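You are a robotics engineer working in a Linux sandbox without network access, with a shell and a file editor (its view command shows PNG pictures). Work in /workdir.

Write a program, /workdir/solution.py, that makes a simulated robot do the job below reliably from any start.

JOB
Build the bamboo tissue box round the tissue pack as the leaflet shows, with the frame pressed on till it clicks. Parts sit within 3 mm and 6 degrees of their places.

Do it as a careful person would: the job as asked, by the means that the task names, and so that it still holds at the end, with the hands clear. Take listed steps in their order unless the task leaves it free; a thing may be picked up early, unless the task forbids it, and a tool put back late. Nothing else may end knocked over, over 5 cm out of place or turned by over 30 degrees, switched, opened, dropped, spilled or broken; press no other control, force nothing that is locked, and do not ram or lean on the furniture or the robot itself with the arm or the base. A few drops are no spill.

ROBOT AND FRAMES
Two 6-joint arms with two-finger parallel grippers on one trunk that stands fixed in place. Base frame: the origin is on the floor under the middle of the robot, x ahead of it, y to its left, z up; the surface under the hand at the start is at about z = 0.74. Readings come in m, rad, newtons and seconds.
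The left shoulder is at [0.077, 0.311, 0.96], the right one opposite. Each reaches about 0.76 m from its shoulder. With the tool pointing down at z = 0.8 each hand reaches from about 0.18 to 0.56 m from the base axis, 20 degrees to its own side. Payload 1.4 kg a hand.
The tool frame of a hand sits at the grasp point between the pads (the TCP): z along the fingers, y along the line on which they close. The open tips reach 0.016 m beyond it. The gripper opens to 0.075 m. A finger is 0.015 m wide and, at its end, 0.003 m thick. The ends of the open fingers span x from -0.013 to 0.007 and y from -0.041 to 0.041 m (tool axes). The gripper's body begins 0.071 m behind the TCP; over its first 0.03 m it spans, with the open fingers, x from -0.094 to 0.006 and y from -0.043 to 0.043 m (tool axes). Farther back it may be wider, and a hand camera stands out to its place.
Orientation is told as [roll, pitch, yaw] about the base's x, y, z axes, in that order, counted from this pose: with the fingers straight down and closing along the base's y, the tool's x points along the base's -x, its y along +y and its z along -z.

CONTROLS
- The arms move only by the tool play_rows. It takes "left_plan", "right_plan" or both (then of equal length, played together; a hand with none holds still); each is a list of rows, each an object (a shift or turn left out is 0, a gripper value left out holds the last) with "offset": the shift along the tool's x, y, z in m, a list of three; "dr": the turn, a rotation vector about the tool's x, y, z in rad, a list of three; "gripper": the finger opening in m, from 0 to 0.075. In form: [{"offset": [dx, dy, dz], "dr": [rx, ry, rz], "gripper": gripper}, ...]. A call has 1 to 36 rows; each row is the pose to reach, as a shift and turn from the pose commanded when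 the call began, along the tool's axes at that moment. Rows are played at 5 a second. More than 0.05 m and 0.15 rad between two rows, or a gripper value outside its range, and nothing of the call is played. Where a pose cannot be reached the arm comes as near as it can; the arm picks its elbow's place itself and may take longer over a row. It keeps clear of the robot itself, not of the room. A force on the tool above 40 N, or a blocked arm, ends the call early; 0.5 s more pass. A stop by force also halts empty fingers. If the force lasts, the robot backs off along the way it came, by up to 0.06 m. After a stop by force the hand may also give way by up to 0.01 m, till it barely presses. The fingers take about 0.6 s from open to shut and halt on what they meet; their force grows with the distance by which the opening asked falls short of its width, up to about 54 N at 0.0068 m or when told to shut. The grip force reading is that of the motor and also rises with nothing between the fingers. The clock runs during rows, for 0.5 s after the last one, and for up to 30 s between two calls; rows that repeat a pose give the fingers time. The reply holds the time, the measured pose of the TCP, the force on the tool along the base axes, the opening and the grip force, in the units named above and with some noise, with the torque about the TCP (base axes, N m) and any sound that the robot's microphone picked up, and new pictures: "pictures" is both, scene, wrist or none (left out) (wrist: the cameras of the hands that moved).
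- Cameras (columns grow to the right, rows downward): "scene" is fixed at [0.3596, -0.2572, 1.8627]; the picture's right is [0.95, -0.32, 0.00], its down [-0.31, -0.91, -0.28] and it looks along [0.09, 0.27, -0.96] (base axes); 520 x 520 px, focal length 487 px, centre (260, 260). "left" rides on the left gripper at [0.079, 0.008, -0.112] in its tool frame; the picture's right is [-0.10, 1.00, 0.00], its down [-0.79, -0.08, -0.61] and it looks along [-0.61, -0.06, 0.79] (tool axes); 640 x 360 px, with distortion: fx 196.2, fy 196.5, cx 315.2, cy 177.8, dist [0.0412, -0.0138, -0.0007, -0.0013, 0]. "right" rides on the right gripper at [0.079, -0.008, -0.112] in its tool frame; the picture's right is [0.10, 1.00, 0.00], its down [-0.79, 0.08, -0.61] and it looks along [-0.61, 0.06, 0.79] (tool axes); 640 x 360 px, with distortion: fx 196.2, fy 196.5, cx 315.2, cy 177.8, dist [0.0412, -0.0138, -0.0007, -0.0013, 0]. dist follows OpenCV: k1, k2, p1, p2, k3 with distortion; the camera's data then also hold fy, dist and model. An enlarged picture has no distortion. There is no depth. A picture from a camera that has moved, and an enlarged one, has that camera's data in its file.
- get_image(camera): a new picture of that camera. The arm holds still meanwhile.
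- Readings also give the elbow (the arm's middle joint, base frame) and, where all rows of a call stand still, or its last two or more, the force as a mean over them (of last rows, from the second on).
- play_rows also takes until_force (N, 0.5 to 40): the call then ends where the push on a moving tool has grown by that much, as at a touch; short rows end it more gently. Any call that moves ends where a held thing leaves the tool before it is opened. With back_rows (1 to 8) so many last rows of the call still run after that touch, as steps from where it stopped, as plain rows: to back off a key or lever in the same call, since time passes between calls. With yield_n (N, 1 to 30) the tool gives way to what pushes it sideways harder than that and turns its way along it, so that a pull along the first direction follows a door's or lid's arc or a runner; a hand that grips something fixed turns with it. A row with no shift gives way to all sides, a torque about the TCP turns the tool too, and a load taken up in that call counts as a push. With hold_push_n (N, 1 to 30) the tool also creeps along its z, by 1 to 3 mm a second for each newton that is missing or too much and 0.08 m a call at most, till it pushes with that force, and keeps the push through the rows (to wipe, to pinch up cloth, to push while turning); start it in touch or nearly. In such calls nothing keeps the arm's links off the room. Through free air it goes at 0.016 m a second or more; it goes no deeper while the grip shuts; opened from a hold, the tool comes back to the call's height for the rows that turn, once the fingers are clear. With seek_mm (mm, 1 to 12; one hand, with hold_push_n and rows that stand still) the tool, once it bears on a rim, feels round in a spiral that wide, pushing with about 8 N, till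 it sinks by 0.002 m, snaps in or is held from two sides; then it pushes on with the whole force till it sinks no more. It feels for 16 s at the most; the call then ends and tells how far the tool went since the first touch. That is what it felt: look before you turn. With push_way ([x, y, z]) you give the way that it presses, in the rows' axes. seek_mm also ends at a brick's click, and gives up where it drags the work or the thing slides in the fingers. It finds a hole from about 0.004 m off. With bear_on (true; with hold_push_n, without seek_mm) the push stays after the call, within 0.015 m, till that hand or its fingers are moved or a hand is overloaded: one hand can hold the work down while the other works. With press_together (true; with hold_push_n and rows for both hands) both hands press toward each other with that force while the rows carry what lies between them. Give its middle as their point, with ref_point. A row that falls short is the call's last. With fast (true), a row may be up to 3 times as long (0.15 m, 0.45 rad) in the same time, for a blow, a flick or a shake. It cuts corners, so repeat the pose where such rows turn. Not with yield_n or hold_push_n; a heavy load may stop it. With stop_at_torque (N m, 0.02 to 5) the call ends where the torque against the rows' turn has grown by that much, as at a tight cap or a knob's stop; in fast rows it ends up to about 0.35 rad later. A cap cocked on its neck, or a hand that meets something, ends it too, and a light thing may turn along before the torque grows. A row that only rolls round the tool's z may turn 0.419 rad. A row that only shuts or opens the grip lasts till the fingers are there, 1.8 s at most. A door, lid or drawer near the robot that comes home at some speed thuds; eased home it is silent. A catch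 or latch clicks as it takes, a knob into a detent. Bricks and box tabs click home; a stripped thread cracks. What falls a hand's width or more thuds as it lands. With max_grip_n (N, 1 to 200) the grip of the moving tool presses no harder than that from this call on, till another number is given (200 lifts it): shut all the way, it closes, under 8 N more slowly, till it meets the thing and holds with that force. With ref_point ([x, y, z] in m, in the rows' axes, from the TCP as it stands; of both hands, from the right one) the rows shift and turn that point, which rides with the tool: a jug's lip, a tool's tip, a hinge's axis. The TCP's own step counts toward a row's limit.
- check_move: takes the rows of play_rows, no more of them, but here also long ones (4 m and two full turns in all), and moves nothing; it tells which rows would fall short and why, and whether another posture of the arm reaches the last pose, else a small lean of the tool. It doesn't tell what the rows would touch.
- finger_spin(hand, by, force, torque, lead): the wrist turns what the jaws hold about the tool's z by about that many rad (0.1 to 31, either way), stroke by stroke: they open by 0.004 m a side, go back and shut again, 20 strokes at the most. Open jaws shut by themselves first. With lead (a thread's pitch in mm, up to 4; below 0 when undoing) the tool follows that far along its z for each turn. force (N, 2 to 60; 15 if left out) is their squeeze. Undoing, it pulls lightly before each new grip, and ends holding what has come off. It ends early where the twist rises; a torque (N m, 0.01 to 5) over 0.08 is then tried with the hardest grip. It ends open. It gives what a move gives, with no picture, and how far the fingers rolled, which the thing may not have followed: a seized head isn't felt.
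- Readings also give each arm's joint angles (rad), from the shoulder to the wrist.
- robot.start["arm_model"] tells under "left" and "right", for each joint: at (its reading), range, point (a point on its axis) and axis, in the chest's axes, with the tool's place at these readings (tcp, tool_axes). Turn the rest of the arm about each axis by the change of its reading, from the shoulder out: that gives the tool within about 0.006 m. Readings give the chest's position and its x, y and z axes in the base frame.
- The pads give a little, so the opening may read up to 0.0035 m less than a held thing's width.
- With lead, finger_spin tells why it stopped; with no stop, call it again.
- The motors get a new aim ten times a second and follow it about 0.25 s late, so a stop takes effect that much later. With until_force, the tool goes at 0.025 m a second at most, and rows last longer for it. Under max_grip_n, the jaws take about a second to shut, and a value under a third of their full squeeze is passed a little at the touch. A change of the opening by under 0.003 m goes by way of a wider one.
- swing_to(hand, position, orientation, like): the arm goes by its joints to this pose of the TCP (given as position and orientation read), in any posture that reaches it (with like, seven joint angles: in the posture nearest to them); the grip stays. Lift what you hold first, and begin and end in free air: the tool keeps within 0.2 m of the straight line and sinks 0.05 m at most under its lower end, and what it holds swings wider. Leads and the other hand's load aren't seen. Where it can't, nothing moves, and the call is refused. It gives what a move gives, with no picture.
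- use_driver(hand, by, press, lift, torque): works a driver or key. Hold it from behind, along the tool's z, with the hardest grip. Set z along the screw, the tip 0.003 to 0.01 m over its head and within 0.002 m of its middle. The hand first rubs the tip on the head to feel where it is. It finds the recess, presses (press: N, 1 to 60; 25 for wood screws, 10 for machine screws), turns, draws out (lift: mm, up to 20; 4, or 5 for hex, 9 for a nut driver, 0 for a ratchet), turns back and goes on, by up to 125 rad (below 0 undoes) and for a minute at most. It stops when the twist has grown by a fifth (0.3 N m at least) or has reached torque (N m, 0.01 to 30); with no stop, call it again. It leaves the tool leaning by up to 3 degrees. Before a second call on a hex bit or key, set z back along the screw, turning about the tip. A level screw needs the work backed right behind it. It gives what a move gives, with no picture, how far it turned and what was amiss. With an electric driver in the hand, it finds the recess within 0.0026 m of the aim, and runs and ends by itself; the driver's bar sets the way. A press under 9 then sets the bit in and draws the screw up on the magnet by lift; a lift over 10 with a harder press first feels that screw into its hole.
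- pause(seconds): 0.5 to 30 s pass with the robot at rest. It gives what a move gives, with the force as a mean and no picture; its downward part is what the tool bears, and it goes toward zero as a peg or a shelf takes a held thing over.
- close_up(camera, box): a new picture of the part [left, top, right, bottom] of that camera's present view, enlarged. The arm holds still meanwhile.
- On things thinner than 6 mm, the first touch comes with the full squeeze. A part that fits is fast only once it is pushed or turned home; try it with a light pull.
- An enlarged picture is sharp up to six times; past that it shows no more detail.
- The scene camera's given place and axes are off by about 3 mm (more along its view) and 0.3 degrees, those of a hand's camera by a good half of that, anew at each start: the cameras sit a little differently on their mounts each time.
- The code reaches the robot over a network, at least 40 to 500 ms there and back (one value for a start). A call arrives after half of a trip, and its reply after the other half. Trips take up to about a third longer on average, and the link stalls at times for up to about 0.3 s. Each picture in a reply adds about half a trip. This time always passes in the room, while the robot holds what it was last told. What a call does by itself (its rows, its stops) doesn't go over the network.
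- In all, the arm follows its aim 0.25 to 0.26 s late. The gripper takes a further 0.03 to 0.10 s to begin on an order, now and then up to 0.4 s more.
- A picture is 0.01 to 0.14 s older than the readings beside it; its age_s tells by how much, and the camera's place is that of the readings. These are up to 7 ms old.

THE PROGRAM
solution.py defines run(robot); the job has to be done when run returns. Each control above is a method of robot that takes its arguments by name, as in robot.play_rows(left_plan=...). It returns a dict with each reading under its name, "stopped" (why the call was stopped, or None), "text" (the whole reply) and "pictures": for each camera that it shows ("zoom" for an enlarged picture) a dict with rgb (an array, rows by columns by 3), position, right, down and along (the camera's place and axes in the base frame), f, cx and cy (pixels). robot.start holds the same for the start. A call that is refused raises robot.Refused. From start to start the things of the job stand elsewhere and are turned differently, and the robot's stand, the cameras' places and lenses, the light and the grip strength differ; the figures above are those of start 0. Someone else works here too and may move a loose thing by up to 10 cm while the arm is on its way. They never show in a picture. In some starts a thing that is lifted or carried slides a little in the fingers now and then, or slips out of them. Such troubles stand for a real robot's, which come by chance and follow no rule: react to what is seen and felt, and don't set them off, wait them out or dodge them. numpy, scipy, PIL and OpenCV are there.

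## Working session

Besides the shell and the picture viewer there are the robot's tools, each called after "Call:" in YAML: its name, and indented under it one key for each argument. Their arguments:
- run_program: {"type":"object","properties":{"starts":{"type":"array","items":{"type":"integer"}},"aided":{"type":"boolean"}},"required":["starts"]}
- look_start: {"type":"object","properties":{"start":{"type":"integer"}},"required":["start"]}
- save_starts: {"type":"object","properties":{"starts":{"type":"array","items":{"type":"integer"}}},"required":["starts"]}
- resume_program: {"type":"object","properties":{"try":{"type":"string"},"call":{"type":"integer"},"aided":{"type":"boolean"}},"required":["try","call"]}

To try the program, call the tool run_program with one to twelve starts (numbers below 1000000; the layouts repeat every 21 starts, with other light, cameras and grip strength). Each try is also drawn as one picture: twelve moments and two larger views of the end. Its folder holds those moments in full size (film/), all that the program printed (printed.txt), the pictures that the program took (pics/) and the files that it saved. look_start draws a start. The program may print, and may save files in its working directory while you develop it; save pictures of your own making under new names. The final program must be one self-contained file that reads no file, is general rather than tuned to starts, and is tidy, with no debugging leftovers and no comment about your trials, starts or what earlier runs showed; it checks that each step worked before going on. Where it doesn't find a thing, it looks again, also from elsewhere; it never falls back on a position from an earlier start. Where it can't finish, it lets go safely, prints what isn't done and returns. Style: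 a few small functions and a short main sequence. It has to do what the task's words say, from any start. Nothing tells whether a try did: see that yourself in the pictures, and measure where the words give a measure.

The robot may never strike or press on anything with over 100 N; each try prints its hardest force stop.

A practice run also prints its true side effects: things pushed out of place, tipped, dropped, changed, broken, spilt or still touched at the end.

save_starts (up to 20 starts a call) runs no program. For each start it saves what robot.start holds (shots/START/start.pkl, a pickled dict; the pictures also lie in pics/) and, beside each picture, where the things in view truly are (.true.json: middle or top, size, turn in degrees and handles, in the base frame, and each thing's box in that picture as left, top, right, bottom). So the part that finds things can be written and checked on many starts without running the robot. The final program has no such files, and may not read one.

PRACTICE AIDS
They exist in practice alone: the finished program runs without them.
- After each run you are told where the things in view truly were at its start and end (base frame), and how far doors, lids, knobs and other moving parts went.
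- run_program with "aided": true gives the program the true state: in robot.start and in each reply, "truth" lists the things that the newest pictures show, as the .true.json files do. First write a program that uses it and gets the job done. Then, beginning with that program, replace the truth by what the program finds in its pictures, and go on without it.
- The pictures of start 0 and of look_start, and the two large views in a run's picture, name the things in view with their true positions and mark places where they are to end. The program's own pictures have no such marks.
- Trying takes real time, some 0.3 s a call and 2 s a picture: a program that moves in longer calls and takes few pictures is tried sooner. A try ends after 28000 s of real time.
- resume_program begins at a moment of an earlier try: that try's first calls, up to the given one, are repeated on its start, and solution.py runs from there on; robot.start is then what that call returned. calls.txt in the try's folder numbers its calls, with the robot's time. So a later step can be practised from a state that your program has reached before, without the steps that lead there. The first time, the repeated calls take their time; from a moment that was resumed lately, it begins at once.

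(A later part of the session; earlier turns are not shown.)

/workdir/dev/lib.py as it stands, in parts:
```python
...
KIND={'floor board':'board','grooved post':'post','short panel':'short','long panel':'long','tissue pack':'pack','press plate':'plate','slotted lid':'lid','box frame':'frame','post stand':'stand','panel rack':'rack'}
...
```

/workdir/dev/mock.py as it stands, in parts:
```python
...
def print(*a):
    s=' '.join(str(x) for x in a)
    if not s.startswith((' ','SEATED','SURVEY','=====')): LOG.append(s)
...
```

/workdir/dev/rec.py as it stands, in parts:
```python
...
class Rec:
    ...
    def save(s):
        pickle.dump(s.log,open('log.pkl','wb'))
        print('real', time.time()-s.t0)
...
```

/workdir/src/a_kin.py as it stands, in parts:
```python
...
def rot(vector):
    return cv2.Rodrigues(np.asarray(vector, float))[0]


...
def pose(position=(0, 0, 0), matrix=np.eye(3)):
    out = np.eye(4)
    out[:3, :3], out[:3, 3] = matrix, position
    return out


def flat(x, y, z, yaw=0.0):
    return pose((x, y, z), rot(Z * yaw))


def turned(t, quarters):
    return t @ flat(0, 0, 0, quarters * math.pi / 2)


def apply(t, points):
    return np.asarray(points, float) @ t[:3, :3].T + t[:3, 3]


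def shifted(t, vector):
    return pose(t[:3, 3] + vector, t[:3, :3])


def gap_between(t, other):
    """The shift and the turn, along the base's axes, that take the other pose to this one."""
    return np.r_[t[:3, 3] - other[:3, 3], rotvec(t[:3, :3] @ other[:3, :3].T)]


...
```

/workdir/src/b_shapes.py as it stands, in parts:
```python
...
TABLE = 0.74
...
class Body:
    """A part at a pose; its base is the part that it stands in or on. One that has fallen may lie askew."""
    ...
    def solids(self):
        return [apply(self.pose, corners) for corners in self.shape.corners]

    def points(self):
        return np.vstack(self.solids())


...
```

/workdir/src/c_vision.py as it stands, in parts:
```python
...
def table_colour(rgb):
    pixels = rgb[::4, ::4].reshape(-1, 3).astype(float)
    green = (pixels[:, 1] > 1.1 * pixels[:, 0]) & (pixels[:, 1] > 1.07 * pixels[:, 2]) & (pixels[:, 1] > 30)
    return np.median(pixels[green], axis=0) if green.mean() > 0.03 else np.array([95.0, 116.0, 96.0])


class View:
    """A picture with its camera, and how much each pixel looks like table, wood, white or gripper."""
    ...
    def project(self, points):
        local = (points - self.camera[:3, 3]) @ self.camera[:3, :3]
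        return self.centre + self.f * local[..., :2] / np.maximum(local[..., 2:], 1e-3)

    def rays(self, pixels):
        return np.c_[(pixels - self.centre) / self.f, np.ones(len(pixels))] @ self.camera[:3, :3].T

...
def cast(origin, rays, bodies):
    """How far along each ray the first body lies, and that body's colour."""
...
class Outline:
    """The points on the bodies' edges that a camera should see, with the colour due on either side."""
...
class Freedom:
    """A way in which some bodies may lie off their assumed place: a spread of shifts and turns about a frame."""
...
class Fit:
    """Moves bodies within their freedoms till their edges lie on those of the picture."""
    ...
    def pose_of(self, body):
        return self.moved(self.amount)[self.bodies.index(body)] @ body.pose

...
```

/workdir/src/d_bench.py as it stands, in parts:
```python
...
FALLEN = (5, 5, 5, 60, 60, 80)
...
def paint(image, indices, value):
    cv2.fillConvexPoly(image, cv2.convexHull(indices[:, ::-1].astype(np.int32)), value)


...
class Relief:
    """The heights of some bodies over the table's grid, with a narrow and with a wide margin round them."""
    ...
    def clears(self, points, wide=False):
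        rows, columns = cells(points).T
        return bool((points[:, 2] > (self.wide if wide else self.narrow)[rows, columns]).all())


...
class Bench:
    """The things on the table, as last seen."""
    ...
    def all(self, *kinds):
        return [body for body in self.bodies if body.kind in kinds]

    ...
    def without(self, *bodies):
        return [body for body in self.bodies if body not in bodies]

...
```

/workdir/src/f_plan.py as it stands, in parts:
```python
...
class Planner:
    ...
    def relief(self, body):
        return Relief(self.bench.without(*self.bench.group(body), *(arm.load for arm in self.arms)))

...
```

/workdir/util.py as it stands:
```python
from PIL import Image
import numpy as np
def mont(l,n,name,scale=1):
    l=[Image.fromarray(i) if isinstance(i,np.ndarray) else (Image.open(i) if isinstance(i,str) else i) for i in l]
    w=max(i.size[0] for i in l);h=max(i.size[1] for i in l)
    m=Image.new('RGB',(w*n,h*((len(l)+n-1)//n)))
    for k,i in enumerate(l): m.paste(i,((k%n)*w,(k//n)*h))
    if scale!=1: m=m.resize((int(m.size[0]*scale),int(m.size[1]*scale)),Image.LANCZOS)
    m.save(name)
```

```bash
cd /workdir; cat > dev/fallen.py <<'EOF'
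def clues(view, bodies, colour):
    """What the bodies leave unexplained in a picture: edges, as cosine and sine of their doubled angle, and patches of a colour."""
    down, right = np.gradient(view.tint, axis=(0, 1))
    edges = ((right + 1j * down) ** 2).sum(axis=2)
    edges *= cv2.dilate(view.colours[..., colour], np.ones((3, 3))) / (np.abs(edges) + 0.002)
    edges = np.dstack([edges.real, edges.imag])
    for pixel in view.project(Outline(view, bodies).points):
        cv2.circle(edges, pixel.round().astype(int), round(view.f * 0.0021), (0, 0), -1)
    edges, colours = (cv2.pyrDown(image) for image in (edges, view.colours))
    pixels = 2 * np.indices(edges.shape[:2])[::-1].reshape(2, -1).T
    due = cast(view.camera[:3, 3], view.rays(pixels), bodies)[1].reshape(edges.shape[:2])
    return edges[..., 0], edges[..., 1], colours[..., colour] * np.where(due == colour, 1, 1.6).astype(np.float32) - 1


def templates(view, body):
    """What a body adds to each kind of clue, about the pixel of its middle."""
    outline, middle = Outline(view, [body]), view.project(body.points().mean(axis=0))
    half = int(np.abs(view.project(body.points()) - middle).max() / 2) + 2
    edges, patch = np.zeros((2 * half + 1,) * 2, np.complex64), np.zeros((2 * half + 1,) * 2, np.float32)
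    offsets = ((view.project(outline.points) - middle) / 2).round().astype(int) + half
    np.add.at(edges, tuple(offsets.T[::-1]), (outline.normals @ (1, 1j)) ** 2 * outline.weights)
    for solid in body.solids():
        paint(patch, ((view.project(solid) - middle) / 2).round()[:, ::-1] + half, 1)
    return edges.real, edges.imag, patch * outline.weights.sum() / patch.sum() * PATCH

PATCH = 0.5


def likely_falls(view, body, others):
    """The poses, at a part's present height, that would explain most of the picture."""
    middle, own_middle = body.points().mean(axis=0), np.vstack(body.shape.corners).mean(axis=0)
    images, eye, found = clues(view, others, body.shape.colour), view.camera[:3, 3], []
    for lean, yaw in itertools.product((0, math.pi / 2) if body.kind == "post" else (0,), np.arange(48) * math.pi / 48):
        turn = rot(Z * yaw) @ rot(X * lean)
        kernels = templates(view, Body(body.kind, pose(middle - turn @ own_middle, turn)))
        score = sum(cv2.filter2D(image, -1, kernel, borderType=cv2.BORDER_CONSTANT) for image, kernel in zip(images, kernels))
        _, peak, _, pixel = cv2.minMaxLoc(score)
        ray = view.rays(2 * np.array([pixel]))[0]
        found.append((peak, lean, pose(eye + ray * (middle[2] - eye[2]) / ray[2] - turn @ own_middle, turn)))
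    best = []
    for peak, lean, at in sorted(found, key=lambda match: -match[0]):
        if all(norm(gap_between(at, other) / (0.02, 0.02, 1, 1, 1, 1.6)) > 1 for _, other in best):
            best.append((peak, at))
    print("   peaks", np.round([p for p, _ in best[:4]], 1))
    return [at for _, at in best[:3]]


def resting(view, body, relief):
    """The poses along the line of sight at which a part lands on what is under it, or sinks into a seat there."""
    sight = body.points().mean(axis=0) - view.camera[:3, 3]
    poses = [shifted(body.pose, sight / sight[2] * rise) for rise in np.arange(0.15, -0.2, -0.001)]
    first = next(k for k, at in enumerate(poses) if not relief.clears(apply(at, body.shape.edges[:, :3])))
    return [at for at in poses[max(0, first - 1):first + 15:7] if Body(body.kind, at).points()[:, 2].min() > TABLE - 0.002]


def aligned(view, bodies):
    """Copies of the bodies, moved to where this picture shows them."""
    freedoms = [Freedom([b for b in bodies if (b.base or b) is body], body.pose, (0.002, 0.002, 0.002, 0, 0, 0.015)) for body in bodies if not body.base]
    fit = Fit(view, bodies, freedoms)
    return [Body(body.kind, fit.pose_of(body)) for body in bodies]


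def fit_fallen(view, kind, at, others):
    guess = Body(kind, at)
    fit = Fit(view, [guess] + others, [Freedom([guess], at, np.array(FALLEN) / 1000)])
    return fit.support(guess), fit.pose_of(guess)


def find_fallen(self, camera, body):
    """Looks for a fallen part about the place where it fell; tells whether it was found."""
    view = camera.picture(body.points().mean(axis=0) + 0.18 * np.array([X + Y, X - Y, Y - X, -X - Y]))
    others = aligned(view, self.without(body))
    for at in likely_falls(view, body, others):
        view = camera.picture(Body(body.kind, at).points())
        trials = [fit_fallen(view, body.kind, lower, others) for lower in resting(view, Body(body.kind, at), Relief(others))]
        support, at = max(trials, key=lambda trial: trial[0])
        print("   fallen", body.kind, np.round([t[0] for t in trials], 2))
        if body.kind == "post":
            support, at = best_facing(view, at, others)
        if support > 0.68:
            body.pose = at
            return True
    return False


def best_facing(view, at, others):
    ways = [at] + ([at @ pose(Z * 0.075, rot(X * math.pi))] if at[2, 2] < 0.7 else [])
    trials = [fit_fallen(view, "post", turned(way, quarter), others) for way in ways for quarter in range(4)]
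    print("   facing", np.round([t[0] for t in trials], 2))
    return max(trials, key=lambda trial: trial[0])
EOF
cat > dev/t_fallen.py <<'EOF'
exec(open('dev/lib.py').read())
if 'find_fallen' not in dir(Bench): exec(open('dev/fallen.py').read()); Bench.find_fallen=find_fallen
class Cam:
    def __init__(s,d): s.d=d
    def picture(s,pts):
        d=s.d; c=d['centre']+.5
        v=View(dict(rgb=d['rgb'],f=d['f'],cx=c[0],cy=c[1]),d['camera']); z=d['f']/487
        px=v.project(pts); lo,hi=px.min(0)-8*z,px.max(0)+8*z; ext=max((hi-lo).max(),88*z); lo=(lo+hi-ext)/2; k=520/ext
        M=np.array([[k,0,-k*lo[0]+(k-1)/2],[0,k,-k*lo[1]+(k-1)/2]])
        src=cv2.GaussianBlur(d['rgb'],(0,0),.4/k) if k<1 else d['rgb']
        rgb=cv2.warpAffine(src,M,(520,520),flags=cv2.INTER_CUBIC,borderMode=cv2.BORDER_CONSTANT,borderValue=tuple(table_colour(d['rgb'])))
        cc=(c-lo)*k; s.view=View(dict(rgb=rgb,f=d['f']*k,cx=cc[0],cy=cc[1]),d['camera']); return s.view
tiles=[]; KINDS=os.environ.get('K','post short long').split()
for run_ in sys.argv[2:]:
    extra=[]
    for f in sorted(glob.glob(f'runs/024_start{run_}/drop_*.pkl')):
        d=pickle.load(open(f,'rb')); kind=f.split('_')[-2]; b=Bench(); b.bodies=[Body(k,p) for k,p,_ in d['bodies']]
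        if kind not in KINDS: continue
        for x,(_,_,base) in zip(b.bodies,d['bodies']): x.base=b.all(base)[0] if base else None
        b.bodies+=extra
        c=Cam(d); v=View(dict(rgb=d['rgb'],f=d['f'],cx=d['centre'][0]+.5,cy=d['centre'][1]+.5),d['camera'])
        ray=v.rays(np.array([[260.,260]]))[0]; mid=v.camera[:3,3]+ray*(TABLE-v.camera[2,3])/ray[2]
        body=Body(kind,flat(mid[0],mid[1],TABLE+.016)); body.fallen=True; b.bodies.append(body); t=time.time()
        ok=b.find_fallen(c,body); extra.append(body) if ok else 0
        m=apply(body.pose,[0,0,.0365]); tr=min((x for x in d['truth'] if KIND.get(x['name'])==kind),key=lambda x:norm(np.array(x['centre'])-m))
        print(len(tiles),f[14:-4],ok,'err',((m-tr['centre'])*1000).round(0),'tilt',round(math.degrees(math.acos(min(1,body.pose[2,2])))),tr['tilt'],f'{time.time()-t:.0f}s',flush=True)
        if not ok: c.view=v
        fit=Fit(c.view,b.bodies,[Freedom([body],body.pose,np.array([1e-5]*6))]); im=c.view.rgb.copy()
        for p,o in zip(fit.pixels(fit.amount),fit.outline.owner):
            if fit.bodies[o] is body and ok: cv2.circle(im,p.round().astype(int),2,(0,0,255),-1)
        tiles.append(cv2.resize(im,(300,300),interpolation=cv2.INTER_AREA))
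tiles+=[tiles[0]*0]*(-len(tiles)%4)
Image.fromarray(np.vstack([np.hstack(tiles[i:i+4]) for i in range(0,len(tiles),4)])).save(sys.argv[1],quality=85)
EOF
export OMP_NUM_THREADS=1 OPENBLAS_NUM_THREADS=1
(K=post python3 dev/t_fallen.py /tmp/f1.jpg 25 32 34 > /tmp/f1.txt 2>&1 &  K=post python3 dev/t_fallen.py /tmp/f2.jpg 35 45 > /tmp/f2.txt 2>&1; wait); cat /tmp/f1.txt /tmp/f2.txt
```

```text
   peaks [43.9 21.1 19.8  8.7]
   fallen post [0.57]
   facing [0.58 0.57 0.69 0.73 0.79 0.73 0.6  0.61]
0 25/drop_0_post_end True err [-4.  0. -4.] tilt 88 90 10s
   peaks [55.9 20.9 11.1 11. ]
   fallen post [0.75]
   facing [0.76 0.56 0.47 0.7  0.5  0.56 0.66 0.59]
1 25/drop_1_post_end True err [-2. -1. -5.] tilt 90 90 9s
   peaks [49.6 14.9 13.5  8.8]
   fallen post [0.78]
   facing [0.78 0.81 0.77 0.72 0.93 0.95 0.95 0.96]
2 25/drop_2_post_start True err [-1.  2. -7.] tilt 91 90 10s
   peaks [42.7 23.3 18.4 13. ]
   fallen post [0.81]
   facing [0.8  0.82 0.79 0.75 0.89 0.9  0.92 0.91]
3 25/drop_3_post_start True err [-1.  2. -7.] tilt 90 90 10s
   peaks [42.9 25.3 10.9  9.6]
   fallen post [0.61]
   facing [0.63 0.58 0.57 0.51 0.6  0.62 0.68 0.67]
4 32/drop_0_post_end True err [ 0.  3. -6.] tilt 91 90 10s
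   peaks [13.1 12.6 11.2  9. ]
   fallen post [0.26 0.22 0.21]
   facing [0.34 0.3  0.32 0.41 0.43 0.21 0.3  0.29]
   fallen post [0.46 0.46 0.46]
   facing [0.46 0.45 0.43 0.51 0.46 0.38 0.51 0.43]
   fallen post [0.37 0.35 0.36]
   facing [0.37 0.38 0.38 0.38 0.35 0.38 0.38 0.36]
5 32/drop_1_post_end False err [ -2.  -8. -10.] tilt 0 0 12s
   peaks [23.5 20.2 11.2 10.3]
   fallen post [0.88 0.88 0.89]
   facing [0.9  0.86 0.78 0.84]
6 32/drop_2_post_start True err [ -2.   7. -10.] tilt 0 0 10s
   peaks [28.9 25.4 24.3 10.8]
   fallen post [0.56 0.55 0.56]
   facing [0.5  0.54 0.59 0.61 0.53 0.47 0.43 0.51]
   fallen post [0.71 0.73 0.77]
   facing [0.8  0.69 0.51 0.7 ]
7 32/drop_3_post_start True err [-6. 27. 54.] tilt 6 0 11s
   peaks [71.6 20.3 18.3 11.9]
   fallen post [0.72 0.74 0.75]
   facing [0.79 0.8  0.72 0.73 0.82 0.84 0.9  0.87]
8 34/drop_0_post_end True err [ -4.   3. -14.] tilt 95 103 9s
   peaks [59.9 20.3 12.3 12.1]
   fallen post [0.61]
   facing [0.61 0.55 0.7  0.74 0.89 0.89 0.71 0.74]
9 34/drop_1_post_end True err [-5.  3. -9.] tilt 89 90 9s
   peaks [16.9 13.8  8.4  7.2]
   fallen post [0.78 0.78 0.75]
   facing [0.75 0.92 0.85 0.66]
10 34/drop_2_post_start True err [ -1.   5. -16.] tilt 0 0 9s
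   peaks [48.7 37.  20.7 10. ]
   fallen post [0.93 0.93 0.93]
   facing [0.92 0.93 0.91 0.9  0.72 0.76 0.8  0.77]
11 34/drop_3_post_start True err [ -3.   4. -10.] tilt 89 90 10s
   peaks [17.5 10.7  8.6  7.7]
   fallen post [0.37 0.37 0.34]
   facing [0.39 0.39 0.36 0.5  0.29 0.27 0.33 0.35]
   fallen post [0.69 0.75 0.74]
   facing [0.75 0.8  0.75 0.69]
0 35/drop_0_post_end True err [11. -8. 29.] tilt 1 0 11s
   peaks [36.7 18.1  7.5  7. ]
   fallen post [0.54 0.57 0.57]
   facing [0.6  0.6  0.58 0.6  0.57 0.48 0.52 0.59]
   fallen post [0.4  0.39 0.38]
   facing [0.38 0.38 0.28 0.31 0.3  0.28 0.36 0.37]
   fallen post [0.28 0.29 0.25]
   facing [0.25 0.24 0.24 0.25 0.23 0.2  0.25 0.26]
1 35/drop_1_post_end False err [  4. -10.   0.] tilt 0 0 13s
   peaks [32.1 24.8 20.4 16. ]
   fallen post [0.55 0.52 0.47]
   facing [0.57 0.56 0.5  0.55 0.41 0.43 0.5  0.5 ]
   fallen post [0.95 0.95 0.95]
   facing [0.93 0.89 0.83 0.91]
2 35/drop_2_post_start True err [ 12.   2. -18.] tilt 3 0 11s
   peaks [19.6 10.9 10.2  8.4]
   fallen post [0.63 0.63]
   facing [0.63 0.68 0.86 0.83 0.67 0.75 0.62 0.53]
3 35/drop_3_post_start True err [ 12.   0. -12.] tilt 91 92 11s
   peaks [49.  27.4 13.8 11.6]
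   fallen post [0.65 0.66 0.66]
   facing [0.61 0.73 0.86 0.79 0.83 0.8  0.61 0.61]
4 45/drop_0_post_end True err [-7. -0. 43.] tilt 90 90 9s
   peaks [54.4 38.2 25.3 17.2]
   fallen post [0.42]
   facing [0.59 0.66 0.51 0.51 0.65 0.59 0.72 0.68]
5 45/drop_1_post_end True err [-6. -3.  1.] tilt 90 90 8s
   peaks [44.9 14.6  9.3  6.6]
   fallen post [0.72 0.71 0.7 ]
   facing [0.72 0.74 0.68 0.64 0.87 0.86 0.89 0.9 ]
6 45/drop_2_post_start True err [-4. -3.  4.] tilt 91 90 9s
   peaks [22.4 16.5 16.5  9.4]
   fallen post [0.92 0.93 0.92]
   facing [0.92 0.66 0.6  0.84]
7 45/drop_3_post_start True err [-4. -2.  3.] tilt 0 0 8s
```

```bash
cd /workdir; python3 -c "
from PIL import Image; import numpy as np
Image.fromarray(np.vstack([np.array(Image.open(f'/tmp/f{i}.jpg')) for i in (1,2)])).save('/tmp/f12.jpg',quality=85)"
```

```text
(no output)
```

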